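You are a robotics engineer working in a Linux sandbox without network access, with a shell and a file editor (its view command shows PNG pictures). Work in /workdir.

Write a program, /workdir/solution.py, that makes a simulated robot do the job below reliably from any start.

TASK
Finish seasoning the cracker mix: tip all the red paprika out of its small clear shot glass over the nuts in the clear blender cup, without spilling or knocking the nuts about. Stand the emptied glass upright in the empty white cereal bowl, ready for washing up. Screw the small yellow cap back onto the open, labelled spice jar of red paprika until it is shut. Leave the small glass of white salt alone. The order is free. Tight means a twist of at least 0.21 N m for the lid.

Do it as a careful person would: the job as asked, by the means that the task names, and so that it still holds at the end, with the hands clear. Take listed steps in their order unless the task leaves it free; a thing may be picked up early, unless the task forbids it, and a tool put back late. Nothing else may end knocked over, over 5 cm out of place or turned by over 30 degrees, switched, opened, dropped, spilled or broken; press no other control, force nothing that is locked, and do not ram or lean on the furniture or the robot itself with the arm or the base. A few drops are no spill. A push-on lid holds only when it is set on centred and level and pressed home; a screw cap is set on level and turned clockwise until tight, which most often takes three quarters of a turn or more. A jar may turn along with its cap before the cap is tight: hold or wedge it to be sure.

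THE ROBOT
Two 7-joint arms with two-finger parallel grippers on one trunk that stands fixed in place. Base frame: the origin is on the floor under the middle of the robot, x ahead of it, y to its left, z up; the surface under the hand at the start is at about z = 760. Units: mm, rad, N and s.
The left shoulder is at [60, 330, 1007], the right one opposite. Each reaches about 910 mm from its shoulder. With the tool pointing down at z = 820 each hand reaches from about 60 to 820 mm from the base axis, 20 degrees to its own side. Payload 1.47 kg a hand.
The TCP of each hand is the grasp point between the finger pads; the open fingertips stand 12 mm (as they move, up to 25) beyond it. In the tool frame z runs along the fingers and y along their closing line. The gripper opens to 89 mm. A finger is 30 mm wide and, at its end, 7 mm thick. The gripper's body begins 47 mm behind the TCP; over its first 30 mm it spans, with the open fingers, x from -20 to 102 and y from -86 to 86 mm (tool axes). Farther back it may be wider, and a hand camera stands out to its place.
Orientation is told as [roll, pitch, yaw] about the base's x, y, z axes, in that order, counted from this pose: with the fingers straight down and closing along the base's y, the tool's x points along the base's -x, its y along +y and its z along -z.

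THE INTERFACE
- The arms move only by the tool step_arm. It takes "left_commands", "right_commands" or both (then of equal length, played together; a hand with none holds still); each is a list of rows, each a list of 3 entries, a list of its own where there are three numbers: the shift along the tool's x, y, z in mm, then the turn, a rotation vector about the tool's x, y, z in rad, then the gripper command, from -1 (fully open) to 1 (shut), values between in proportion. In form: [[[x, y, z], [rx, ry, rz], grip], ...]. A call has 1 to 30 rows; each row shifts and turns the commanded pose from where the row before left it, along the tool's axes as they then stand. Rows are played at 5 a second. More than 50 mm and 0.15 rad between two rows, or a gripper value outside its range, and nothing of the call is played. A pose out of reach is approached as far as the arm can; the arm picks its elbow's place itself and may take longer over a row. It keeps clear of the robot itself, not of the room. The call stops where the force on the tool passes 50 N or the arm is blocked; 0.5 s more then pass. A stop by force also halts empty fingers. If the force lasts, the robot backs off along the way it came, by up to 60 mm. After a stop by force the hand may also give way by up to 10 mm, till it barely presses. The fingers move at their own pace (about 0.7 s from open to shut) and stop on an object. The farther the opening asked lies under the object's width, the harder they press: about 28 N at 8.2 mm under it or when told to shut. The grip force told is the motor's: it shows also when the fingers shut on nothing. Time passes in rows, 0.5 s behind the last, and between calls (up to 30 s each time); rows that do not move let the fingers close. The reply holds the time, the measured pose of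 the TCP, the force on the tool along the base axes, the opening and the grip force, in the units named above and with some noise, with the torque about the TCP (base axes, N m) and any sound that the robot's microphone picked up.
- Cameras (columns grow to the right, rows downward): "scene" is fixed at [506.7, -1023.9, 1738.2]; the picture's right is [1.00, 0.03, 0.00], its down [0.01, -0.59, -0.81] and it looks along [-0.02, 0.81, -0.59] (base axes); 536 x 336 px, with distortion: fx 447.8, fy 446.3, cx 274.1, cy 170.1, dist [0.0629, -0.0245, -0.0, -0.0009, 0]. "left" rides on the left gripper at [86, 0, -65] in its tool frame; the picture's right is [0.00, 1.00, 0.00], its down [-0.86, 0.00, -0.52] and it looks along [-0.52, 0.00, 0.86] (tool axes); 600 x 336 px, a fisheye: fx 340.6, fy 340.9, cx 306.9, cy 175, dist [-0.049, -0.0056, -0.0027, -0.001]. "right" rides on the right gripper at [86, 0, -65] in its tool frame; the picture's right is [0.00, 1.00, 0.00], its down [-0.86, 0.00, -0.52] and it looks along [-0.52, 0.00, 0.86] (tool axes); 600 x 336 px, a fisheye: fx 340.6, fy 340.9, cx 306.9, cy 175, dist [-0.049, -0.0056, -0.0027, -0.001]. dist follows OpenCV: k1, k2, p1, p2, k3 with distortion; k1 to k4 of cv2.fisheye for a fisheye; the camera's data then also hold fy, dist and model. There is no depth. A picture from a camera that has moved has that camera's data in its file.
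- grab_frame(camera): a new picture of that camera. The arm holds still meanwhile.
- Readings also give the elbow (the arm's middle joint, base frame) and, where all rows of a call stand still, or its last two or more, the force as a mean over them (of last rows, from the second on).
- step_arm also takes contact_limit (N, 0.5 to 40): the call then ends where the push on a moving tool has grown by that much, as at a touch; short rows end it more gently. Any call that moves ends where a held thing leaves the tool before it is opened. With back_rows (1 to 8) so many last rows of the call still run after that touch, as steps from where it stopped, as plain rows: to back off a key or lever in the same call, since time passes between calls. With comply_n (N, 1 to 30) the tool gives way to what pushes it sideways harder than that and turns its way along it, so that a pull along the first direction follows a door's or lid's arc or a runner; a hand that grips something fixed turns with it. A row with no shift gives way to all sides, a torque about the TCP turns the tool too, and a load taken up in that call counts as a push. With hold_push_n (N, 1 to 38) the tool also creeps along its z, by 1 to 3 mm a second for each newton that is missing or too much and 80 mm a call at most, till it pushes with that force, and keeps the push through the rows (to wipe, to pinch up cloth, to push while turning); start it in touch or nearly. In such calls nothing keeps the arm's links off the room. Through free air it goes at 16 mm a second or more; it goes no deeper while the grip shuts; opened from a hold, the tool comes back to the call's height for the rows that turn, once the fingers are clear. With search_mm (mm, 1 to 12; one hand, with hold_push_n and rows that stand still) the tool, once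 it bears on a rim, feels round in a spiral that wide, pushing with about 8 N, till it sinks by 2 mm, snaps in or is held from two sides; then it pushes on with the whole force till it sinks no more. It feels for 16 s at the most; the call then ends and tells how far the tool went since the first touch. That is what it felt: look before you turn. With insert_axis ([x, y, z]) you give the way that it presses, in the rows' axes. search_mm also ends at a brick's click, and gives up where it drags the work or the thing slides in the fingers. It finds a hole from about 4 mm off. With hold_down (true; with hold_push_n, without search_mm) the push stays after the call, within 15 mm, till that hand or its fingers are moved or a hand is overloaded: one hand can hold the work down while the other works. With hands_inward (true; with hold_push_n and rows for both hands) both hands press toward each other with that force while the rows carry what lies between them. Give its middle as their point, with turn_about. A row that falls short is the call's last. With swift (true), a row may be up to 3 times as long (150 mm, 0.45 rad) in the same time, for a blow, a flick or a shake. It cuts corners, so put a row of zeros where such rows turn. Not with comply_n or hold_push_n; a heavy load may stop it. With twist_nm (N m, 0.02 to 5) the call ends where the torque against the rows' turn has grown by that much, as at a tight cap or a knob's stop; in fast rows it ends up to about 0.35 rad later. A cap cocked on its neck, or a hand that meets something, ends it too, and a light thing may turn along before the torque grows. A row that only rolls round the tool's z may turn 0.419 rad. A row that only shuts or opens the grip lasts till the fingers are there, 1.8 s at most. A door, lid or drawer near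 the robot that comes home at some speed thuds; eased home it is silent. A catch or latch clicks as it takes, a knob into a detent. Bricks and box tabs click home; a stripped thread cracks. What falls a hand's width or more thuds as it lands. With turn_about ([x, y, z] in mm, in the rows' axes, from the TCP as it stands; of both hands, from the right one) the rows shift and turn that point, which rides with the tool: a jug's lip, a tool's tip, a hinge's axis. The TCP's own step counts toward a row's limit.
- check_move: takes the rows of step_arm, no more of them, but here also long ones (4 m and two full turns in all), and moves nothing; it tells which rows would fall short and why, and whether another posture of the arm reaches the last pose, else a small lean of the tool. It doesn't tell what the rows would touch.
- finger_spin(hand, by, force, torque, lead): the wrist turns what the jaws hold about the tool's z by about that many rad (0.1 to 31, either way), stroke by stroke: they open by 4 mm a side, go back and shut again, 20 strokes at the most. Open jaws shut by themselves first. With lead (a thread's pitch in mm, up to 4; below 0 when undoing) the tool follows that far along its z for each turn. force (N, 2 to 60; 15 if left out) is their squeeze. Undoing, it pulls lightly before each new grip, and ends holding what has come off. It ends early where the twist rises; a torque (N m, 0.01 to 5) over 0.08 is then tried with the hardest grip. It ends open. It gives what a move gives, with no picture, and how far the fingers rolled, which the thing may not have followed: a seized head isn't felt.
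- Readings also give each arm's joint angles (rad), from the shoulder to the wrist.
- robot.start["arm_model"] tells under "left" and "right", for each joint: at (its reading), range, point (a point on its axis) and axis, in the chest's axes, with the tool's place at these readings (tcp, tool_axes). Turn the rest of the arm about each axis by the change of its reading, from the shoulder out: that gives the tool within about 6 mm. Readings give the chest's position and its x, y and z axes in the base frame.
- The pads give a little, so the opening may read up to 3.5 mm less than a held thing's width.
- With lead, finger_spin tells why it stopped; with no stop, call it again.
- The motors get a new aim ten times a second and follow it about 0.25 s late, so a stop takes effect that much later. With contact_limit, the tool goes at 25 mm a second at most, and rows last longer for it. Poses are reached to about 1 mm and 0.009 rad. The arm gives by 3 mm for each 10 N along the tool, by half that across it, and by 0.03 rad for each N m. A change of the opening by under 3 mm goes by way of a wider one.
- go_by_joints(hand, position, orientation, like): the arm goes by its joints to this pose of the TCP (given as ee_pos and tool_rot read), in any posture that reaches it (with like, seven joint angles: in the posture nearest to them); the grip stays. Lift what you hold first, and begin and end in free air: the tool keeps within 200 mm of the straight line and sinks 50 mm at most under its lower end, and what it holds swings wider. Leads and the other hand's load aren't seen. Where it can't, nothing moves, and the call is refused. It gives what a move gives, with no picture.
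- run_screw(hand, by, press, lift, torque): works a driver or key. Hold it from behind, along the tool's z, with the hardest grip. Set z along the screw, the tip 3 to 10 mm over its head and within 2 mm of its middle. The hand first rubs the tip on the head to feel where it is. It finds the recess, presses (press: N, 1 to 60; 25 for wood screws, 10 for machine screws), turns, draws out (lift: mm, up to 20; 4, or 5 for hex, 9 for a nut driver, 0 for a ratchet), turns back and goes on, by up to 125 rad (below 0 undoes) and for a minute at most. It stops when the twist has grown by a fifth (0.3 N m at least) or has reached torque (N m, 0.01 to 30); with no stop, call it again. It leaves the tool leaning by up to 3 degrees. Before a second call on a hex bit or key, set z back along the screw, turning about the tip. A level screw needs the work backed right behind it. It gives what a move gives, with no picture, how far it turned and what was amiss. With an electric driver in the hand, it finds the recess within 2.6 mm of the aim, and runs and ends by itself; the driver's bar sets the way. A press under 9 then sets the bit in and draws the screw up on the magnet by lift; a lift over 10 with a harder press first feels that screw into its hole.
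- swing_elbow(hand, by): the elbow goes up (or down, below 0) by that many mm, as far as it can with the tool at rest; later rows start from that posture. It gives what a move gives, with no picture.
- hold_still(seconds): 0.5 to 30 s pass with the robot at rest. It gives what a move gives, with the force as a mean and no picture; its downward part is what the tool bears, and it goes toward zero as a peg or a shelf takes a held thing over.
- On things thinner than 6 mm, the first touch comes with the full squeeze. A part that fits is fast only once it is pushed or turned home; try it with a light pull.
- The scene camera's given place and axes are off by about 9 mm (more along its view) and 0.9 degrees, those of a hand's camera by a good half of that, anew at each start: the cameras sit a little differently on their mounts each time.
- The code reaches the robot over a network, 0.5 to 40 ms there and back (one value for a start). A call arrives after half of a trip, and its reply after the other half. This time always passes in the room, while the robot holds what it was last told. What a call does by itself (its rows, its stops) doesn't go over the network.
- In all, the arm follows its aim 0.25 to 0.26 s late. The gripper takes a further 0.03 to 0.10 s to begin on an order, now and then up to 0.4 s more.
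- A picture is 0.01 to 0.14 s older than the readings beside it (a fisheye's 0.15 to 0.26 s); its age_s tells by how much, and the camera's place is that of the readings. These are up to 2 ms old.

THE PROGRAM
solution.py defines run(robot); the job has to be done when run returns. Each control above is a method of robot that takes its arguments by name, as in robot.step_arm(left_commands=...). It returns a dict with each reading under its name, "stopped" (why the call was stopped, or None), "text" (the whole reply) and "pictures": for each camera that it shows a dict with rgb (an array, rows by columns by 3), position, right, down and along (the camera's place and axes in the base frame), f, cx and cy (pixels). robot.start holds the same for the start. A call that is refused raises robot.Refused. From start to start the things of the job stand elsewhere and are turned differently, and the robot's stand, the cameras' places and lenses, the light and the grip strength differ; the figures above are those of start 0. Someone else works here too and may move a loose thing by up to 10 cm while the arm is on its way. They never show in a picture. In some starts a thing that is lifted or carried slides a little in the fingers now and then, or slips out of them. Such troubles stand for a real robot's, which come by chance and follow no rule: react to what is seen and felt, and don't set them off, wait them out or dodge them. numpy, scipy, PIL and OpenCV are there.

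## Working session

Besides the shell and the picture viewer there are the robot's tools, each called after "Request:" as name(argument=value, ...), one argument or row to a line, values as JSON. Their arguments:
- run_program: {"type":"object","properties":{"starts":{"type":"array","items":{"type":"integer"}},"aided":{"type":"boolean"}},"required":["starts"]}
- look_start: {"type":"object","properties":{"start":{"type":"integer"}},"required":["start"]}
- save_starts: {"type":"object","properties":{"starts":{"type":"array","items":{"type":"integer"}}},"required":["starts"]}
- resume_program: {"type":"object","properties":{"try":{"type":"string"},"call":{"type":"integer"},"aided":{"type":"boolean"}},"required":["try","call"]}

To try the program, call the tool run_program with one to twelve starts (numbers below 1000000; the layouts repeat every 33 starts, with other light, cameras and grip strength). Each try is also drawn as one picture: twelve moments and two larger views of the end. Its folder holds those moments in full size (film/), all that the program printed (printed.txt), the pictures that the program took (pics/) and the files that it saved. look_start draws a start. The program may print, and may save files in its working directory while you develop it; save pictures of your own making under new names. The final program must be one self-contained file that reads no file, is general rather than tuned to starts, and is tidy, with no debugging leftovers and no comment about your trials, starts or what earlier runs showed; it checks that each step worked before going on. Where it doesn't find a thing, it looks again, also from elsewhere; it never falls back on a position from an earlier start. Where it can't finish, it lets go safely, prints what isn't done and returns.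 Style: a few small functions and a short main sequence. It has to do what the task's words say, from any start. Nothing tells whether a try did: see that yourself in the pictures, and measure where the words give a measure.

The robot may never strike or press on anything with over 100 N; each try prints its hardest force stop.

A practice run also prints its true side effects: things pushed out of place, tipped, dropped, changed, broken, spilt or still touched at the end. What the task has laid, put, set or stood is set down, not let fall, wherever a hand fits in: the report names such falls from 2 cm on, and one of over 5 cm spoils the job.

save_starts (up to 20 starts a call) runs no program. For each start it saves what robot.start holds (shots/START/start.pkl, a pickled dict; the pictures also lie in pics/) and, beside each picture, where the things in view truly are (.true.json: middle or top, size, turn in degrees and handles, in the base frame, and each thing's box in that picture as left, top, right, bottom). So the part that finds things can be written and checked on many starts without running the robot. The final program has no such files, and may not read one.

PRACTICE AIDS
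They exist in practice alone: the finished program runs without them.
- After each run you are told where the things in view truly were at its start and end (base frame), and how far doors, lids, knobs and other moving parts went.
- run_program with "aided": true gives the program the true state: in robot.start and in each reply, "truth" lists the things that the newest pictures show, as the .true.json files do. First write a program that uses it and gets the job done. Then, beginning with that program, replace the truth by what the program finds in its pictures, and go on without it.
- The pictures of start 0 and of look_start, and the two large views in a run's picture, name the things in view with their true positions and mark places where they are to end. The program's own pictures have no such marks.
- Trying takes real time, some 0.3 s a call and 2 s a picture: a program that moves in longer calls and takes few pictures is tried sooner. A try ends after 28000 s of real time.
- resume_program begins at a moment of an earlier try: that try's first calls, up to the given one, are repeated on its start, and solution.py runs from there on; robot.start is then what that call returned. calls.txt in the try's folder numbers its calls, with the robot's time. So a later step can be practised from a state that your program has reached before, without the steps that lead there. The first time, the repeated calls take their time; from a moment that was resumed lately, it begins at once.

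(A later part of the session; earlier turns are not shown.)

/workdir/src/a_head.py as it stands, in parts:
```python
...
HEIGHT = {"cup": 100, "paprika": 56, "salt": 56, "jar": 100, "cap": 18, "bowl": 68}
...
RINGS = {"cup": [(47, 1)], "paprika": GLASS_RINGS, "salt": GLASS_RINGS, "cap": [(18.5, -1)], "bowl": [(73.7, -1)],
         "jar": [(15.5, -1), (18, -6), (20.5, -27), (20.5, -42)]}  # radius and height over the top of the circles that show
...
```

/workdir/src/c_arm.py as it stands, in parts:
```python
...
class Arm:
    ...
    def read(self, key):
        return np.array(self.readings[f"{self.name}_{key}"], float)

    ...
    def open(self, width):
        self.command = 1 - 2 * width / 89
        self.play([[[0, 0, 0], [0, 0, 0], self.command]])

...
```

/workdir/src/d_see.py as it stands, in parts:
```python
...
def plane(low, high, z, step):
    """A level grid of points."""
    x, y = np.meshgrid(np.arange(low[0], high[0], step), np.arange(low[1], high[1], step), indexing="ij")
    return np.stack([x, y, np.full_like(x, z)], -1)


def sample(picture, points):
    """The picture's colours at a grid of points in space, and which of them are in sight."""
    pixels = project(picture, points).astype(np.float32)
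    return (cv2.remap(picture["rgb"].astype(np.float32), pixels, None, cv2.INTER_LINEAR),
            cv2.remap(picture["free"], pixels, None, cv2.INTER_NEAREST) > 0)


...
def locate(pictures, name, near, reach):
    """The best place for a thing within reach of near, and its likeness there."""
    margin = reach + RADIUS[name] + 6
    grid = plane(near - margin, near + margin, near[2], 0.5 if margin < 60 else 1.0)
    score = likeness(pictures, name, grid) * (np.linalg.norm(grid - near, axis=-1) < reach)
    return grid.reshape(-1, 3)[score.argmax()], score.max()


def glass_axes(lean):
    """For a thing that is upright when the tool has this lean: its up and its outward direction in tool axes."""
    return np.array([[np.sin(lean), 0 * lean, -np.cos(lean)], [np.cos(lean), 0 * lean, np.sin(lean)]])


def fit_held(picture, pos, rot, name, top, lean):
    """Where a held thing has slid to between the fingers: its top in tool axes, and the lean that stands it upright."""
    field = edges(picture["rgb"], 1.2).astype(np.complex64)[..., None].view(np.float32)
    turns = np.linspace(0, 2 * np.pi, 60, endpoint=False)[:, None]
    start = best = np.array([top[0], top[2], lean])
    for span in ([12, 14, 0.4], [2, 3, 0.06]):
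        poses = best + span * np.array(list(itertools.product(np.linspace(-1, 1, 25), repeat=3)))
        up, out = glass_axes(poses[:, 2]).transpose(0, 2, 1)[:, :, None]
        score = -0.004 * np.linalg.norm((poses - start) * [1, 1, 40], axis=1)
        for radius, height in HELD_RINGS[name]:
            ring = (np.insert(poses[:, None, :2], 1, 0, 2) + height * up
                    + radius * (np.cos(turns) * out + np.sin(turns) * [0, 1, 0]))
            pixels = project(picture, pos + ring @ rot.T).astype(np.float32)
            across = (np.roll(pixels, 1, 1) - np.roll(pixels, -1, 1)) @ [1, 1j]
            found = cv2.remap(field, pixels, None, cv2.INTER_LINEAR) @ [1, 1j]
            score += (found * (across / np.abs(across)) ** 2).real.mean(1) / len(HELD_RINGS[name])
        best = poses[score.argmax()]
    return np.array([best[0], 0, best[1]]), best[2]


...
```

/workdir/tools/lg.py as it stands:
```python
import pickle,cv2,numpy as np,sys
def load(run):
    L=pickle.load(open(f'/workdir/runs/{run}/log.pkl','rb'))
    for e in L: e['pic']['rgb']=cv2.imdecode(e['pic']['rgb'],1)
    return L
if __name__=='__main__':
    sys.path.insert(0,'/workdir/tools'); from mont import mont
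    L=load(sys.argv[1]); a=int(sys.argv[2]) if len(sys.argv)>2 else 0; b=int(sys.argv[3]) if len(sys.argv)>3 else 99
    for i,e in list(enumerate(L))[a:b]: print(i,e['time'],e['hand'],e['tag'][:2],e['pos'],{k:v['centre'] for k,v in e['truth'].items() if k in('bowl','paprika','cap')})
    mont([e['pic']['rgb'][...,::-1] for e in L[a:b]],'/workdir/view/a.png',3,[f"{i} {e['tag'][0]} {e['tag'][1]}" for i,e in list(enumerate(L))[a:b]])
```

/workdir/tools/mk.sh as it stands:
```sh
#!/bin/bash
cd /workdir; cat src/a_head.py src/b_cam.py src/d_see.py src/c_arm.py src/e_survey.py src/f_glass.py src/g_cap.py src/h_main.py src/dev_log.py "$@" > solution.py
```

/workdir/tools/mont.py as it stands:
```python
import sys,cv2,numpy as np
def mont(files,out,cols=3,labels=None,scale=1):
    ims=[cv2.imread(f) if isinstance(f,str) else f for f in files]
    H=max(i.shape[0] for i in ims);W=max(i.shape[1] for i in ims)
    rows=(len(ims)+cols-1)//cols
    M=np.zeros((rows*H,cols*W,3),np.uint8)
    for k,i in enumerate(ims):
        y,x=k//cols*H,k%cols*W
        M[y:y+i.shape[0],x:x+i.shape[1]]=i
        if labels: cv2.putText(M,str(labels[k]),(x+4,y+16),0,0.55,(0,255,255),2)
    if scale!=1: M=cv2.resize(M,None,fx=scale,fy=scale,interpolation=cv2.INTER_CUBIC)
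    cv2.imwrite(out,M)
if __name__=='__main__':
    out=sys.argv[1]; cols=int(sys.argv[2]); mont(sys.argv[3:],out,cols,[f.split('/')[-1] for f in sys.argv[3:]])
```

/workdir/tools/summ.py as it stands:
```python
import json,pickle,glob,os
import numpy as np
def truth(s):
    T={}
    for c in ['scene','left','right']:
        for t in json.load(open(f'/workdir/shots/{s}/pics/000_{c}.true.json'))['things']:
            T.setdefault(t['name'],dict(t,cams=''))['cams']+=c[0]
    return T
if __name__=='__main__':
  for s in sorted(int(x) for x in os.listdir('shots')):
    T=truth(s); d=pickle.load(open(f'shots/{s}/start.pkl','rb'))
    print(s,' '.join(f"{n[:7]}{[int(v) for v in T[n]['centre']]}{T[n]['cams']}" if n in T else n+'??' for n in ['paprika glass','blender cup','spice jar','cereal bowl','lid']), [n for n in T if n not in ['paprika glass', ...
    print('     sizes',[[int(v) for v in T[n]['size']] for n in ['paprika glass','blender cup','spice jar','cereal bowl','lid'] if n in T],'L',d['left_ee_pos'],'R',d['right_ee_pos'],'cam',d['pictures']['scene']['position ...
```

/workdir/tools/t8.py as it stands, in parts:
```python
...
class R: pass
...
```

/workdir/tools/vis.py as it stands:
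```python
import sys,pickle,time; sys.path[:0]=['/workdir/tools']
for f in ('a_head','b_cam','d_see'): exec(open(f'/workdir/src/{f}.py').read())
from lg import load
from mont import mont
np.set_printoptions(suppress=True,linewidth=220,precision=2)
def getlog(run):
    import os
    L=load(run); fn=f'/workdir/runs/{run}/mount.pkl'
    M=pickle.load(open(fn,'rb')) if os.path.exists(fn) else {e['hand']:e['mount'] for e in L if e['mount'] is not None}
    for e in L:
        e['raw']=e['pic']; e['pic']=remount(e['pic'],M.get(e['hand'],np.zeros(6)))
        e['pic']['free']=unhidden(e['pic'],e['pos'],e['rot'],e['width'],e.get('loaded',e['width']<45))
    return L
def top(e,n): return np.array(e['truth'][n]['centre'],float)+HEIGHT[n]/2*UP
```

```bash
cd /workdir && cut -c1-420 runs/016_start11/printed.txt | head -40
```

```text
[59] found {'cap': (0.73, [-1.0, -1.5, 0.0]), 'bowl': (0.64, [-1.0, 1.0, 0.0]), 'salt': (0.51, [0.0, 0.0, 0.0]), 'cup': (0.42, [3.5, -3.0, 0.0]), 'paprika': (0.38, [0.0, -0.5, 0.0]), 'jar': (0.26, [-1.5, -1.0, 0.0])}
[91] #12 locate paprika pick_glass score 0.32 shift 2.1 err [-2.  0.]
[94] #13 locate paprika pick_glass score 0.39 shift 0.5 err [-1.5  0. ]
[102] #14 held paprika centre [-12.48   0.    15.72] lean 46 true [-13.04  -0.19  17.65] tilt 0 tool 45
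[107] #15 locate cup pour score 0.52 shift 2.0 err [ 1.5 -3. ]
[107]    GUIDED
[108] #16 held paprika centre [-14.55   0.    16.82] lean 45 true [-12.93   0.04  18.31] tilt 12 tool 33
[108] pour az 135 10 35.0
[140] #17 held paprika centre [-11.42   0.    16.36] lean 44 true [-12.78   0.09  18.23] tilt 44 tool 0
[140] red 0.0
[146] #18 locate bowl stand_in_bowl score 0.62 shift 1.0 err [-1.  2.]
[149] #19 locate bowl stand_in_bowl score 0.51 shift 1.4 err [0. 1.]
[150] #20 held paprika centre [-10.08   0.    12.84] lean 43 true [-13.2   -0.3   18.54] tilt 1 tool 44
[157] set down [0.6 0.  6.1]
[162] #21 locate salt season score 0.54 shift 1.1 err [-1.5  0. ]
[162] standing [ 315.5 -261.   824. ] 0.5399674797397954
[170] #22 locate cap pick_cap score 0.58 shift 1.1 err [-0.5 -0.5]
[173] #23 locate cap pick_cap score 0.56 shift 0.5 err [-1.  -0.5]
[182] #24 held cap centre [-1.95  0.   18.22] lean -1 true [-0.64 -0.08 17.3 ] tilt 0 tool 0
[188]   no hold at 10.0
[188]   no hold at 20.0
[191] holder right 30.0 [ 1.1  0.7  0.5  2.2 -2.1  1.4  2.7]
[192] #25 locate jar hold_jar score 0.34 shift 1.6 err [ 0.  -1.5]
[196] #26 locate jar hold_jar score 0.30 shift 1.6 err [-1.5 -2. ]
[202] #27 locate jar hold_jar score 0.17 shift 1.5 err [-1. -2.]
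[207] #28 held cap centre [-0.07  0.   21.46] lean -2 true [-0.06  0.38 22.4 ] tilt 0 tool 0
[213] touch [ 0.  -1.7 31.3] 18.833239907792176
[220] search [-0.6  2.  20.7] 8.242535477732304 ean force: [-0.29, -0.44, 0.69]
right_torque: [-0.01, -0.02, 0.03]
right_grip_width: 42.6
right_finger_force: 23.6
right_joint angles: [1.189, 0.653, 0.407, 2.173, -2.119, 1.41, 2.712]
right_elbow: [119.5, -122.1, 1210.9]
left joints allow a turn about the tool's z of: [5.585, -2.443]
the left tool went since the first touch: [-0.6, 3.3, -10.4]
chest position: [0.0, 0.0, 1007.0]
chest axes: [[1.0, 0.0, 0.0], [0.0, 1.0, 0.0], [0.0, 0.0, 1.0]]
head pan, tilt: [0.15, 0.967]
stopped in row 5 (left hand): it sank and bears again, or is held from two sides; the commanded pose is now the measured one
[262] #29 held cap centre [ 1.78  0.   17.  ] lean -2 true [ 2.23 -0.19 17.21] tilt 0 tool 0
```

View /workdir/runs/016_start11/film.png

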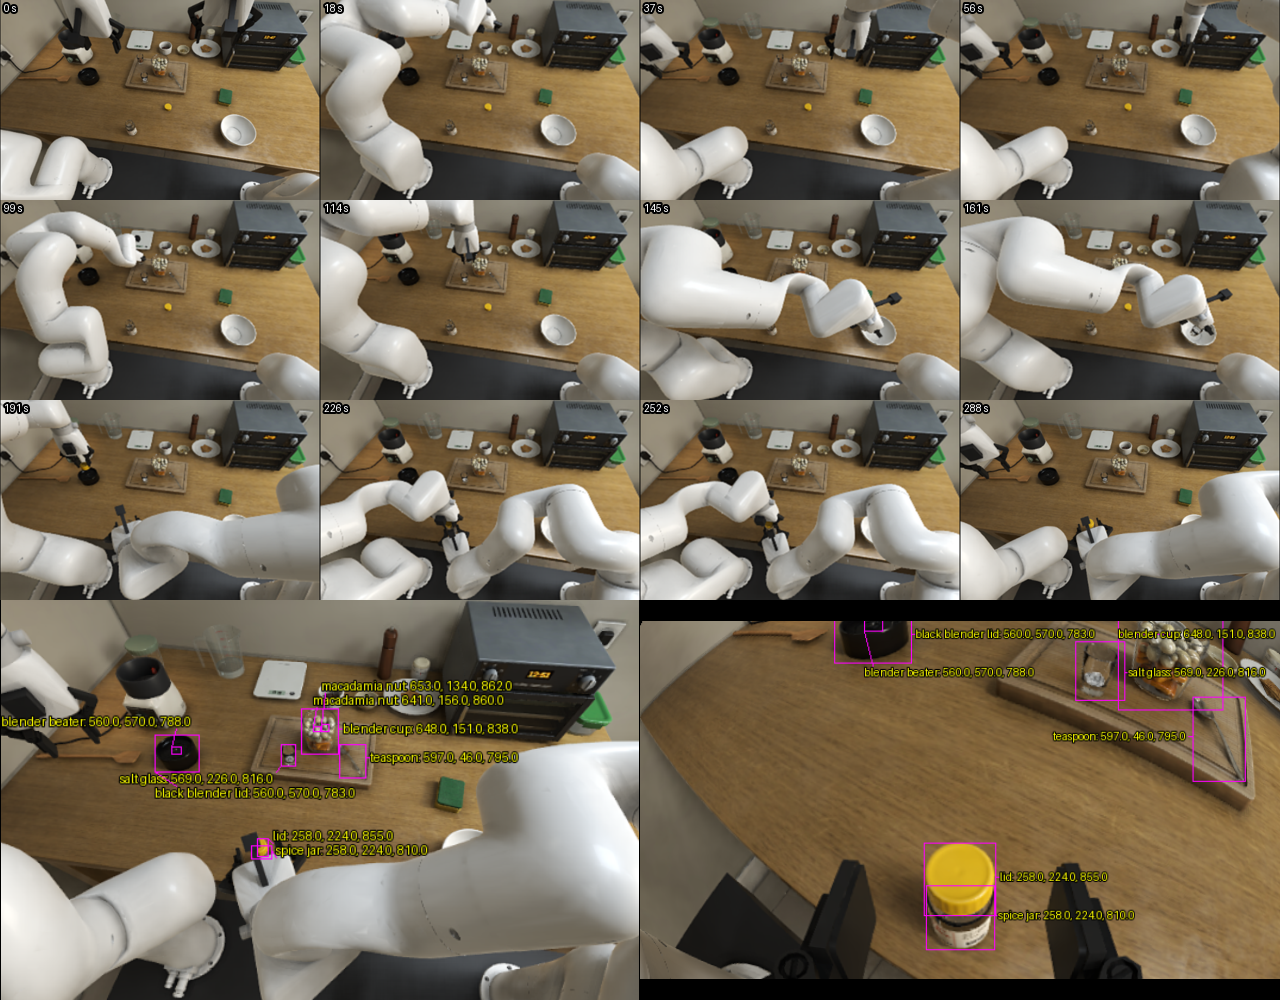

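```bash
cd /workdir && cut -c1-700 runs/016_start11/printed.txt | sed -n 41,48p; tail -22 runs/016_start11/calls.txt | cut -c1-200; python3 tools/plans.py
```

```text
[262] turned 253.0 4.204635992564704 -0.03166666666666671
[274] tighten 0.05 [0.   0.24 0.24 0.23 0.3  0.36] [-0.03  0.02  0.39] [ 0.06  0.07 -0.43]
Trouble: the right arm fell 42 mm short
[282] at ['shut:802', 'close_jar:770', 'move:402'] ['right hand out of reach, approached as far as the arm can: row 8 (row 8: the arm would meet the other arm; short by 10.0 mm and 0.035 rad)', "right joints allow a turn about the tool's z of: [0.0, -0.349]", 'head pan, tilt: [0.15, 0.967]']
[282] [(array([ 320.3,  538.9, 1079.6]), array(60.), array([-0.69, -0.49,  0.01,  2.18,  0.01,  1.45, -0.  ])), (array([213.3, 195.9, 928.5]), array(65.), array([ 1.05,  0.18,  0.54,  2.29, -1.72,  0.99,  2.35]))] {'paprika': ([317.0, -261.0, 796.0], 0), 'cup': ([648.0, 151.0, 838.0], 0), 'bowl': ([315.0, -261.0, 794], 0), 'jar': ([258.0, 224.0, 810.0], 0), 'salt': ([569.0, 226.0, 816.0], 0), 'cap': ([258.0, 224.0, 855.0], 0)}
[283] let go [(array([ 320.3,  539. , 1079.6]), None), (array([213.4, 196.1, 928.4]), None)]
Trouble: the right arm fell 62 mm short
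[284] at ['survey:479', 'park:426', 'travel:412', 'move:402'] ['right hand out of reach, approached as far as the arm can: row 1 (row 1: the arm would meet the other arm; short by 32.0 mm and 0.0 rad)', "right joints allow a turn about the tool's z of: [0.0, -0.349]", 'head pan, tilt: [0.15, 0.967]']
160 266.1 s step_arm
161 267.1 s hold_still
162 267.8 s step_arm
163 268.9 s hold_still
164 269.6 s step_arm
165 270.6 s hold_still
166 271.3 s step_arm
167 272.3 s hold_still
168 273.1 s step_arm
169 274.1 s hold_still
170 275.0 s step_arm
171 276.5 s step_arm
172 279.3 s go_by_joints
173 280.4 s step_arm
174 282.5 s step_arm
175 283.3 s step_arm
176 284.0 s step_arm
177 284.7 s step_arm
178 285.4 s step_arm
179 286.1 s step_arm
180 286.9 s step_arm
181 287.6 s step_arm
0 l az  -54 lean 60 slack    2 gap   2 | jar [333. 167.] r az    0 s 1.0 q [ 1.5  0.7 -0.   1.9 -1.5  1.4  2.7] E[  69.  -95. 1190.] W[ 90. 131. 923.] n17 1.6
1 l az  -90 lean 50 slack  102 gap  21 | jar [495. 187.] r az    0 s 1.0 q [ 1.2  0.9  0.   1.7 -1.8  1.2  2.6] E[ 157.  -94. 1159.] W[251. 145. 919.] n6 0.8
2 l az  -78 lean 45 slack   26 gap   6 | jar [315. 142.] r az    0 s 1.0 q [ 1.6  0.7 -0.1  2.  -1.5  1.4  2.7] E[  53. -105. 1202.] W[ 72. 109. 924.] n23 1.3
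3 l az  -69 lean 45 slack  156 gap  12 | jar [300.  71.] r az    0 s 1.0 q [ 1.7  0.6 -0.1  2.3 -1.5  1.4  2.8] E[  46. -133. 1229.] W[ 57.  47. 928.] n22 1.4
4 l az  -57 lean 45 slack   38 gap  24 | jar [487. 257.] r az   10 s 1.0 q [ 1.2  0.9 -0.   1.6 -1.9  1.1  2.5] E[ 151.  -80. 1141.] W[254. 171. 918.] n12 0.7
5 r az   30 lean 45 slack  114 gap  23 | jar [300. 328.] r az  110 s 1.0 q [ 1.2  0.9 -0.3  1.7  2.1  1.2 -2.5] E[ 165.  -98. 1161.] W[343.  84. 919.] n9 0.8
6 l az  -63 lean 55 slack   18 gap  20 | jar [409. 233.] r az  110 s 1.0 q [ 0.7  0.8 -0.1  1.7  1.8  1.3 -2.6] E[ 250. -162. 1163.] W[453. -11. 919.] n23 1.2
7 r az   48 lean 45 slack  151 gap  24 | jar [421.  73.] r az    0 s 1.0 q [ 1.1  0.6  0.2  2.2 -1.9  1.4  2.8] E[ 147. -143. 1221.] W[178.  46. 927.] n18 1.4
8 r az   24 lean 60 slack   13 gap  20 | jar [466. 330.] r az   90 s 1.0 q [ 0.9  1.  -0.   1.5  2.2  0.9 -2.6] E[ 235. -123. 1129.] W[424.  86. 919.] n12 0.6
9 r az   87 lean 45 slack   20 gap  23 | jar [306. -19.] l az   -0 s 1.0 q [ 1.6  0.5 -0.1  2.4 -1.5  1.4  2.9] E[  51.  152. 1245.] W[ 64.  -1. 930.] n20 1.3
10 l az  -90 lean 55 slack   39 gap  17 | jar [361. -20.] l az   -0 s 1.0 q [ 1.3  0.5  0.1  2.4 -1.7  1.4  2.9] E[ 104.  155. 1244.] W[119.  -1. 929.] n18 1.1
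11 l az  -21 lean 45 slack  210 gap  22 | jar [257. 224.] r az   20 s 1.0 q [ 1.4  0.7  0.3  2.  -1.9  1.4  2.7] E[  88. -104. 1199.] W[ 40. 109. 924.] n18 1.2
12 r az   69 lean 55 slack   16 gap  21 | jar [452. 139.] r az  110 s 1.0 q [ 0.5  0.8  0.   1.8  1.6  1.3 -2.6] E[ 281. -218. 1172.] W[ 498. -104.  920.] n22 1.2
13 r az   51 lean 45 slack  147 gap  24 | jar [362. 190.] r az   10 s 1.0 q [ 1.3  0.7  0.2  2.  -1.9  1.4  2.7] E[ 122. -108. 1196.] W[128. 114. 923.] n23 1.3
14 r az   18 lean 45 slack  107 gap  24 | jar [286.  -2.] l az   -0 s 1.0 q [ 1.7  0.4 -0.1  2.5 -1.5  1.4  2.9] E[  43.  159. 1250.] W[ 44.  14. 930.] n20 1.2
15 l az  -30 lean 45 slack  195 gap  21 | jar [414. 186.] r az    0 s 1.0 q [ 1.3  0.8  0.1  1.8 -1.7  1.4  2.6] E[ 129.  -93. 1174.] W[170. 146. 921.] n23 1.3
16 r az   21 lean 60 slack   11 gap  17 | jar [459. 268.] r az  100 s 1.0 q [ 0.7  0.9  0.   1.6  1.9  1.1 -2.5] E[ 260. -159. 1146.] W[459.  20. 918.] n12 0.6
17 l az  -30 lean 45 slack  146 gap  24 | jar [415. 250.] r az   10 s 1.0 q [ 1.3  0.9  0.   1.7 -1.8  1.2  2.6] E[ 126.  -83. 1160.] W[182. 166. 919.] n12 0.7
18 r az   33 lean 45 slack   42 gap  23 | jar [325. 258.] r az   20 s 1.0 q [ 1.1  0.8  0.4  1.9 -2.   1.4  2.6] E[ 144. -101. 1177.] W[110. 137. 920.] n20 1.2
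19 r az   39 lean 45 slack  121 gap  24 | jar [311.  39.] r az    0 s 1.0 q [ 1.5  0.5  0.   2.4 -1.6  1.4  2.9] E[  67. -145. 1240.] W[ 69.  19. 929.] n20 1.7
20 r az   21 lean 55 slack   43 gap  32 | jar [281. 117.] r az    0 s 1.0 q [ 1.8  0.6 -0.2  2.1 -1.4  1.3  2.7] E[  23. -117. 1211.] W[ 38.  87. 926.] n17 1.9
21 r az   45 lean 45 slack  100 gap  24 | jar [396. 114.] r az    0 s 1.0 q [ 1.3  0.6  0.1  2.1 -1.7  1.4  2.7] E[ 123. -121. 1209.] W[153.  84. 925.] n20 1.4
22 r az   21 lean 45 slack   90 gap  37 | jar [321. 356.] r az  110 s 1.0 q [ 1.   0.9  0.   1.6  2.   1.1 -2.5] E[ 210. -111. 1142.] W[364. 112. 918.] n8 0.8
23 l az  -87 lean 55 slack   14 gap  17 | jar [379. 285.] r az  110 s 1.0 q [ 0.8  0.9  0.   1.7  1.8  1.1 -2.6] E[ 246. -150. 1155.] W[423.  41. 919.] n10 0.7
24 l az  -90 lean 45 slack   47 gap  21 | jar [410.  52.] r az    0 s 1.0 q [ 1.1  0.6  0.2  2.3 -1.8  1.4  2.8] E[ 140. -149. 1230.] W[167.  28. 928.] n18 1.3
25 l az  -84 lean 55 slack   10 gap  15 | jar [238.  59.] r az   30 s 1.0 q [ 1.3  0.4  0.3  2.7 -2.   1.5  3. ] E[  78. -178. 1262.] W[ 34. -71. 931.] n15 1.2
26 l az  -84 lean 45 slack   16 gap  22 | jar [334.  43.] r az    0 s 1.0 q [ 1.5  0.5  0.   2.4 -1.6  1.4  2.9] E[  78. -143. 1238.] W[ 92.  22. 929.] n20 1.1
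27 r az   33 lean 55 slack   30 gap  23 | jar [382. 221.] r az  110 s 1.0 q [ 0.9  0.8 -0.2  1.8  1.9  1.4 -2.6] E[ 222. -146. 1176.] W[428. -22. 921.] n22 1.1
28 l az  -12 lean 45 slack  157 gap  23 | jar [430. 126.] r az  110 s 0.9 q [ 0.5  0.8 -0.   1.9  1.6  1.4 -2.6] E[ 270. -218. 1186.] W[ 479. -116.  922.] n23 1.3
29 r az   33 lean 45 slack  104 gap  25 | jar [342.   6.] r az    0 s 1.0 q [ 1.4  0.4  0.1  2.5 -1.7  1.4  2.9] E[  91. -159. 1248.] W[100. -10. 930.] n16 1.4
30 r az   21 lean 45 slack   93 gap  24 | jar [342. -54.] l az   -0 s 1.0 q [ 1.4  0.5  0.   2.3 -1.6  1.4  2.8] E[  85.  140. 1234.] W[100. -32. 928.] n19 1.3
31 l az  -48 lean 45 slack  100 gap  23 | jar [399. 318.] r az  100 s 1.0 q [ 1.   0.9 -0.1  1.6  2.1  1.1 -2.5] E[ 214. -119. 1150.] W[399.  70. 919.] n10 1.0
32 r az   51 lean 45 slack   82 gap  23 | jar [371.  81.] r az    0 s 1.0 q [ 1.3  0.6  0.1  2.2 -1.7  1.4  2.8] E[ 108. -132. 1224.] W[128.  55. 927.] n24 1.8
```

```bash
cd /workdir && cat > tools/v9.py <<'EOF'
exec(open('/workdir/tools/vis.py').read())
runs='014_start3 014_start7 014_start11 016_start8 016_start11 016_start5'.split()
D=[]
for run in runs:
    L=getlog(run); V=[e for e in L if 'hold_jar' in e['tag'][:2]][:3]
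    V+=[e for e in L if e['tag'][:2]==['sight','screw_cap'] or e['tag'][:2]==['check_load','seat_cap']][:1]
    D.append(V)
sets={'cur':RINGS['jar'],'rim':[(15.5,-1)],'rim2':[(16.6,-1),(14,-1)],'rim+sh':[(15.5,-1),(20.5,-27)],'b':[(16.6,-1.5),(14,-1),(20.5,-27)],'c':[(16.6,-1.5),(14,-1),(18,-7),(20.5,-27),(20.5,-42)]}
for k,v in sets.items():
    RINGS['jar']=v; print(k)
    for use in ([0],[1],[2],[3],[0,1],[0,1,2],[0,3]):
        o='';E=[]
        for V in D:
            c=top(V[use[0]],'jar'); p,s=locate([V[i]['pic'] for i in use],'jar',c,5); R=V[2]['rot']; a=R[:2,2]/np.linalg.norm(R[:2,2]); d=(p-c)[:2]
            E.append([d@a,d@R[:2,1]]); o+=f' ({E[-1][0]:4.1f},{E[-1][1]:4.1f}) {s:.2f}'
        print(f'  {str(use):10}',o,'mean',np.mean(E,0),'sd',np.std(E,0))
EOF
python3 tools/v9.py
```

```text
cur
  [0]         (-0.5, 1.0) 0.32 ( 0.0, 0.5) 0.30 (-1.2, 1.1) 0.34 ( 0.0, 0.5) 0.32 (-0.7, 1.3) 0.34 ( 0.3, 0.6) 0.30 mean [-0.35  0.83] sd [0.51 0.3 ]
  [1]         (-2.0, 0.5) 0.26 (-1.0, 0.5) 0.28 (-2.8, 1.9) 0.28 (-1.0, 0.5) 0.23 (-2.3, 1.0) 0.30 (-1.1, 0.1) 0.24 mean [-1.7   0.75] sd [0.7  0.56]
  [2]         (-1.5, 1.0) 0.16 ( 1.0, 1.0) 0.14 (-1.9, 1.2) 0.16 ( 0.0, 0.5) 0.15 (-1.9, 1.2) 0.17 (-3.0,-0.6) 0.16 mean [-1.2   0.74] sd [1.32 0.63]
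  [3]         (-1.0, 0.5) 0.27 ( 0.0, 0.5) 0.27 (-0.9, 0.6) 0.29 ( 0.5, 0.5) 0.25 ( 0.0, 0.0) 0.25 ( 1.2, 1.0) 0.25 mean [-0.03  0.52] sd [0.78 0.29]
  [0, 1]      (-1.0, 1.0) 0.30 ( 0.0, 0.5) 0.31 (-2.5, 1.4) 0.33 (-0.5, 0.5) 0.29 (-1.9, 1.2) 0.33 (-0.2, 0.5) 0.29 mean [-1.01  0.85] sd [0.92 0.38]
  [0, 1, 2]   (-1.0, 1.0) 0.30 ( 0.0, 0.5) 0.30 (-2.5, 1.4) 0.32 (-0.5, 0.5) 0.29 (-1.9, 1.2) 0.32 (-0.2, 0.5) 0.28 mean [-1.01  0.85] sd [0.92 0.38]
  [0, 3]      (-0.5, 0.5) 0.32 ( 0.0, 0.0) 0.30 (-0.7, 0.2) 0.34 ( 0.5, 0.5) 0.31 (-0.1, 1.1) 0.32 ( 0.6, 1.3) 0.29 mean [-0.02  0.6 ] sd [0.47 0.46]
rim
  [0]         ( 0.5, 0.5) 0.28 ( 1.0,-0.0) 0.29 (-0.1, 1.1) 0.33 (-4.0, 1.0) 0.33 (-0.3, 1.5) 0.34 (-3.8, 0.2) 0.32 mean [-1.11  0.73] sd [2.01 0.54]
  [1]         (-1.0, 0.5) 0.28 (-0.5, 0.0) 0.35 (-0.7, 1.3) 0.34 ( 0.0, 0.0) 0.25 (-0.7, 1.3) 0.34 (-4.9, 0.3) 0.25 mean [-1.32  0.57] sd [1.64 0.54]
  [2]         (-0.5, 1.0) 0.36 ( 1.0, 1.0) 0.32 (-1.7, 1.9) 0.35 ( 0.0, 0.5) 0.32 (-1.2, 2.2) 0.38 ( 0.8, 0.8) 0.31 mean [-0.28  1.23] sd [0.98 0.6 ]
  [3]         (-1.5, 0.5) 0.30 ( 0.0, 1.0) 0.26 ( 3.5,-2.0) 0.29 ( 3.5,-2.0) 0.26 (-0.4,-1.4) 0.26 ( 0.3, 0.6) 0.30 mean [ 0.9  -0.55] sd [1.91 1.29]
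  [0, 1]      (-0.0, 1.0) 0.29 ( 0.5,-0.0) 0.34 (-0.7, 1.3) 0.36 (-4.0, 1.0) 0.30 (-0.3, 1.5) 0.37 (-3.6,-0.3) 0.30 mean [-1.36  0.77] sd [1.77 0.66]
  [0, 1, 2]   (-0.5, 1.0) 0.33 ( 0.5,-0.0) 0.35 (-0.7, 1.3) 0.38 (-4.0, 1.0) 0.33 (-0.6, 2.0) 0.39 (-3.8, 0.2) 0.32 mean [-1.52  0.92] sd [1.73 0.66]
  [0, 3]      (-0.0, 0.5) 0.30 ( 0.5,-0.0) 0.29 (-0.1, 1.1) 0.31 (-0.0,-0.5) 0.28 (-0.3, 1.5) 0.32 ( 0.1, 1.1) 0.29 mean [0.04 0.63] sd [0.24 0.71]
rim2
  [0]         (-1.5, 0.5) 0.25 (-1.0, 0.5) 0.26 (-1.6, 0.8) 0.30 (-4.5, 0.0) 0.30 (-1.4, 1.5) 0.31 (-4.6,-0.6) 0.28 mean [-2.44  0.45] sd [1.5  0.64]
  [1]         (-4.5, 1.0) 0.28 (-1.0, 0.5) 0.32 (-3.0, 1.2) 0.32 (-1.5, 1.0) 0.25 (-2.3, 1.0) 0.33 (-2.1, 1.4) 0.25 mean [-2.39  1.  ] sd [1.13 0.26]
  [2]         (-2.5, 1.0) 0.33 (-0.5, 1.0) 0.29 (-3.2, 1.6) 0.34 (-1.5, 0.5) 0.31 (-2.1, 1.7) 0.35 (-1.8, 0.4) 0.29 mean [-1.93  1.03] sd [0.85 0.48]
  [3]         (-0.5,-0.0) 0.26 ( 0.5,-0.0) 0.24 ( 4.0,-2.9) 0.28 ( 2.0,-0.5) 0.23 ( 2.6,-2.5) 0.24 ( 2.7,-0.1) 0.28 mean [ 1.88 -1.01] sd [1.48 1.23]
  [0, 1]      (-2.5, 0.5) 0.28 (-1.0, 0.5) 0.31 (-1.9, 1.2) 0.33 (-2.0, 1.0) 0.29 (-1.9, 1.2) 0.34 (-2.4, 0.7) 0.28 mean [-1.94  0.87] sd [0.49 0.31]
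  [0, 1, 2]   (-2.5, 1.0) 0.31 (-1.0, 0.0) 0.32 (-2.3, 1.0) 0.35 (-2.0, 1.0) 0.31 (-1.4, 1.5) 0.36 (-1.9, 0.9) 0.30 mean [-1.86  0.9 ] sd [0.51 0.44]
  [0, 3]      (-1.0,-0.0) 0.27 (-0.0,-0.5) 0.26 (-0.9, 0.6) 0.28 (-1.5, 1.0) 0.27 (-0.5, 0.9) 0.29 (-0.8, 0.8) 0.27 mean [-0.79  0.46] sd [0.46 0.53]
rim+sh
  [0]         (-0.0, 0.5) 0.32 ( 0.5, 0.5) 0.32 (-0.1, 1.1) 0.34 (-3.0, 0.5) 0.33 (-0.1, 1.1) 0.34 (-3.2,-0.1) 0.31 mean [-0.96  0.61] sd [1.51 0.41]
  [1]         (-2.0, 0.5) 0.30 (-1.0, 0.5) 0.34 (-2.4, 2.1) 0.32 (-2.0, 0.0) 0.28 (-1.9, 1.2) 0.32 (-2.1,-0.2) 0.28 mean [-1.88  0.69] sd [0.42 0.78]
  [2]         (-3.0, 1.0) 0.18 ( 0.0, 1.5) 0.20 (-2.0, 0.6) 0.18 (-2.5, 0.5) 0.18 (-2.3, 1.0) 0.20 (-3.0,-0.6) 0.21 mean [-2.14  0.67] sd [1.02 0.64]
  [3]         (-0.0, 0.5) 0.29 ( 0.0, 0.5) 0.29 (-0.9, 0.6) 0.30 ( 0.5,-0.5) 0.27 (-0.2,-0.7) 0.29 ( 0.8, 0.8) 0.30 mean [0.03 0.21] sd [0.54 0.58]
  [0, 1]      (-1.0, 1.0) 0.32 ( 0.0, 0.5) 0.34 (-1.4, 1.5) 0.35 (-2.0, 0.0) 0.32 (-0.7, 1.3) 0.35 (-2.7, 0.1) 0.31 mean [-1.31  0.73] sd [0.87 0.57]
  [0, 1, 2]   (-1.5, 1.0) 0.32 ( 0.0, 0.5) 0.33 (-2.5, 1.4) 0.34 (-2.5, 0.5) 0.32 (-1.4, 1.5) 0.34 (-2.7, 0.1) 0.31 mean [-1.78  0.83] sd [0.94 0.51]
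  [0, 3]      (-0.0, 0.5) 0.32 ( 0.5,-0.0) 0.32 (-0.2, 0.4) 0.34 ( 0.0, 0.0) 0.32 (-0.1, 1.1) 0.34 ( 0.1, 1.1) 0.32 mean [0.05 0.53] sd [0.23 0.46]
b
  [0]         (-1.0, 0.5) 0.29 (-0.5, 0.5) 0.29 (-1.2, 1.1) 0.32 (-1.5, 1.0) 0.32 (-1.2, 1.1) 0.32 (-1.8, 0.4) 0.30 mean [-1.18  0.76] sd [0.39 0.28]
  [1]         (-4.0, 0.5) 0.30 (-2.0, 0.5) 0.33 (-3.2, 1.6) 0.32 (-1.5, 0.5) 0.27 (-2.7, 0.7) 0.33 (-1.9, 0.9) 0.28 mean [-2.56  0.79] sd [0.86 0.39]
  [2]         (-3.0, 1.0) 0.23 ( 0.0, 1.0) 0.22 (-2.3, 1.0) 0.23 (-2.0, 0.5) 0.23 (-2.1, 1.7) 0.24 (-2.7, 0.1) 0.24 mean [-2.02  0.87] sd [0.96 0.49]
  [3]         ( 0.0,-0.5) 0.27 ( 0.5,-0.0) 0.27 ( 0.4, 0.2) 0.28 ( 1.5,-0.0) 0.25 ( 0.7,-0.2) 0.27 ( 1.9, 0.7) 0.28 mean [0.83 0.04] sd [0.65 0.37]
  [0, 1]      (-2.5, 0.5) 0.31 (-1.0, 0.5) 0.33 (-3.0, 1.2) 0.34 (-1.5, 0.5) 0.32 (-1.9, 1.2) 0.34 (-1.9, 0.9) 0.31 mean [-1.96  0.8 ] sd [0.64 0.32]
  [0, 1, 2]   (-3.0, 0.5) 0.32 (-1.0, 0.0) 0.33 (-3.0, 1.2) 0.35 (-2.0, 0.5) 0.32 (-1.9, 1.2) 0.34 (-2.4, 0.7) 0.31 mean [-2.21  0.69] sd [0.69 0.42]
  [0, 3]      (-0.5,-0.0) 0.30 (-0.0,-0.5) 0.29 (-0.2, 0.4) 0.31 (-0.5, 0.5) 0.30 (-0.1, 1.1) 0.31 ( 0.1, 1.1) 0.29 mean [-0.2   0.44] sd [0.24 0.58]
c
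  [0]         (-0.5, 0.5) 0.30 ( 0.0, 0.5) 0.29 (-1.6, 0.8) 0.33 (-0.5, 0.5) 0.30 (-0.7, 1.3) 0.33 (-0.6, 0.3) 0.29 mean [-0.67  0.65] sd [0.48 0.33]
  [1]         (-2.5, 0.5) 0.26 (-1.5, 0.5) 0.28 (-3.0, 1.2) 0.29 (-1.0, 0.5) 0.23 (-2.7, 0.7) 0.30 (-1.3, 0.6) 0.24 mean [-2.    0.67] sd [0.77 0.24]
  [2]         (-2.5, 1.0) 0.19 ( 1.0, 1.0) 0.16 (-1.9, 1.2) 0.19 (-2.0, 0.5) 0.18 (-1.4, 1.5) 0.20 (-2.2, 0.3) 0.19 mean [-1.5   0.91] sd [1.17 0.42]
  [3]         (-0.5,-0.0) 0.26 ( 0.0, 0.0) 0.26 (-0.2, 0.4) 0.28 ( 1.0, 0.5) 0.24 ( 0.0, 0.0) 0.25 ( 1.7, 1.2) 0.25 mean [0.33 0.35] sd [0.77 0.42]
  [0, 1]      (-1.5, 0.5) 0.29 (-1.0, 0.5) 0.30 (-2.3, 1.0) 0.33 (-0.5, 0.5) 0.29 (-1.9, 1.2) 0.33 (-0.8, 0.8) 0.28 mean [-1.33  0.75] sd [0.62 0.28]
  [0, 1, 2]   (-1.5, 1.0) 0.30 (-0.5, 0.5) 0.29 (-2.3, 1.0) 0.33 (-1.0, 0.5) 0.29 (-1.9, 1.2) 0.33 (-1.3, 0.6) 0.28 mean [-1.41  0.8 ] sd [0.58 0.28]
  [0, 3]      (-0.5, 0.5) 0.30 ( 0.0, 0.0) 0.29 (-0.7, 0.2) 0.32 ( 0.0, 0.5) 0.29 (-0.1, 1.1) 0.31 ( 0.1, 1.1) 0.27 mean [-0.19  0.57] sd [0.3  0.42]
```

```bash
cd /workdir && python3 - <<'EOF'
d=open('src/d_see.py').read()
d=d.replace("score = -0.004 * np.linalg.norm((poses - start) * [1, 1, 40], axis=1)","score = -np.linalg.norm((poses - start) * STIFFNESS[name], axis=1)")
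open('src/d_see.py','w').write(d)
a=open('src/a_head.py').read()
a=a.replace("TIGHT =",'STIFFNESS = {"paprika": (0.02, 0.02, 0.1), "cap": (0.02, 0.003, 0.4)}  # how unlikely a slide is: along x, along z, by turning\nTIGHT =',1)
open('src/a_head.py','w').write(a)
EOF
cat > tools/v10.py <<'EOF'
exec(open('/workdir/tools/vis.py').read())
D=[]
for run in sys.argv[1:]:
    S={}
    for e in getlog(run):
        for n in('paprika','cap'):
            t=e['truth'].get(n)
            if not t or np.linalg.norm(np.array(t['centre'])-e['pos'])>40 or e['width']>45 or t['time']<e['time']-2: continue
            tl=np.degrees(np.arccos(np.clip(-e['rot'][2,2],-1,1))); c=e['rot'].T@(np.array(t['centre'])-e['pos'])
            S.setdefault(n,[]).append((e,c,tl,t['tilt']))
    D+=[(run,n,v) for n,v in S.items()]
for run,n,v in D:
    e=v[0][0]; tp,l=(e['top'],e['lean']) if e.get('top') is not None else ((np.array([6,0,-2.8]),np.radians(45)) if n=='paprika' else (np.array([0,0,8.]),0.)); o=''
    for e,c,tl,tilt in v:
        tp,l=fit_held(e['pic'],e['pos'],e['rot'],n,tp,l); d=tp-glass_axes(l)[0]*HEIGHT[n]/2-c
        dl=min((np.degrees(l)-tl-tilt,np.degrees(l)-tl+tilt),key=abs); o+=f' | {d[0]:4.1f} {d[2]:4.1f} {dl:3.0f}°'
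        if n=='paprika':
            up,out=glass_axes(l); g=plane((-9,-9),(9.1,9.1),0,.25); r,gr,b=np.moveaxis(sample(e['pic'],e['pos']+(tp-42*up+g[...,:1]*out+g[...,1:2]*[0,1,0])@e['rot'].T)[0],-1,0)
            o+=f' r{np.mean(r-gr>.17*(r+gr+b)):.2f}/{np.mean(r-gr>.2*(r+gr+b)):.2f}'
    print(run,n,o)
EOF
python3 tools/v10.py 014_start3 014_start7 014_start11 016_start8 016_start11 016_start5
```

```text
014_start3 paprika  | -0.4 -0.5   1° r0.24/0.13 | -0.0 -1.1   4° r0.25/0.15 |  0.0 -1.4   4° r0.00/0.00 | -0.4 -1.2   2° r0.00/0.00 | -0.3 -3.4   1° r0.00/0.00
014_start3 cap  | -0.4  0.3   1° | -0.4 -0.1   0°
014_start7 paprika  | -0.7 -0.8   2° r0.55/0.35 | -0.0  0.4   2° r0.60/0.44 | -0.4 -1.1   3° r0.00/0.00 | -0.9 -1.9   4° r0.00/0.00 |  0.4  0.2   0° r0.00/0.00
014_start7 cap  | -0.4  0.8  -3° | -0.5  1.1  -2°
014_start11 paprika  | -1.0 -1.8   2° r0.49/0.36 | -1.2 -1.6   2° r0.35/0.25 | -0.6 -1.2   0° r0.00/0.00 | -0.5 -2.1  -2° r0.00/0.00 |  0.4 -0.7  10° r0.00/0.00
014_start11 cap  | -0.5  0.0  -0° | -0.1  0.7  -3°
016_start8 paprika  | -1.1  1.8  -3° r0.76/0.56 | -1.4  2.0  -3° r0.58/0.39 | -1.0  2.2  -3° r0.59/0.39 | -3.7  3.0   0° r0.00/0.00 | -3.5  2.2   1° r0.00/0.00 | -3.9  2.8  -3° r0.00/0.00 | -3.9  2.9  -3° r0.00/0.00
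016_start8 cap  |  0.1  1.3  -0° |  0.5 -0.8  -2° |  0.1 -0.2  -2°
016_start11 paprika  | -0.9 -1.0   1° r0.48/0.36 | -1.6 -1.5   0° r0.49/0.36 | -1.6 -1.5   0° r0.49/0.34 | -0.0 -0.6   1° r0.00/0.00 | -0.6 -1.3   1° r0.00/0.00 |  0.2 -1.0   0° r0.00/0.00 |  0.2 -1.0   0° r0.00/0.00
016_start11 cap  | -0.4  0.2  -1° | -0.2 -0.7  -2° | -0.7  0.1  -2°
016_start5 paprika  | -1.8 -1.9   2° r0.44/0.28 |  0.3 -0.1  -3° r0.48/0.33 |  0.3 -0.1  -3° r0.50/0.34 | -0.2 -1.8   4° r0.00/0.00 |  0.0 -0.8   0° r0.00/0.00 |  0.0 -0.8  -1° r0.00/0.00 |  0.0 -0.8  -1° r0.00/0.00
016_start5 cap  |  0.7  0.2  -0° |  0.6 -0.3  -2° |  1.7 -1.0  -2°
```

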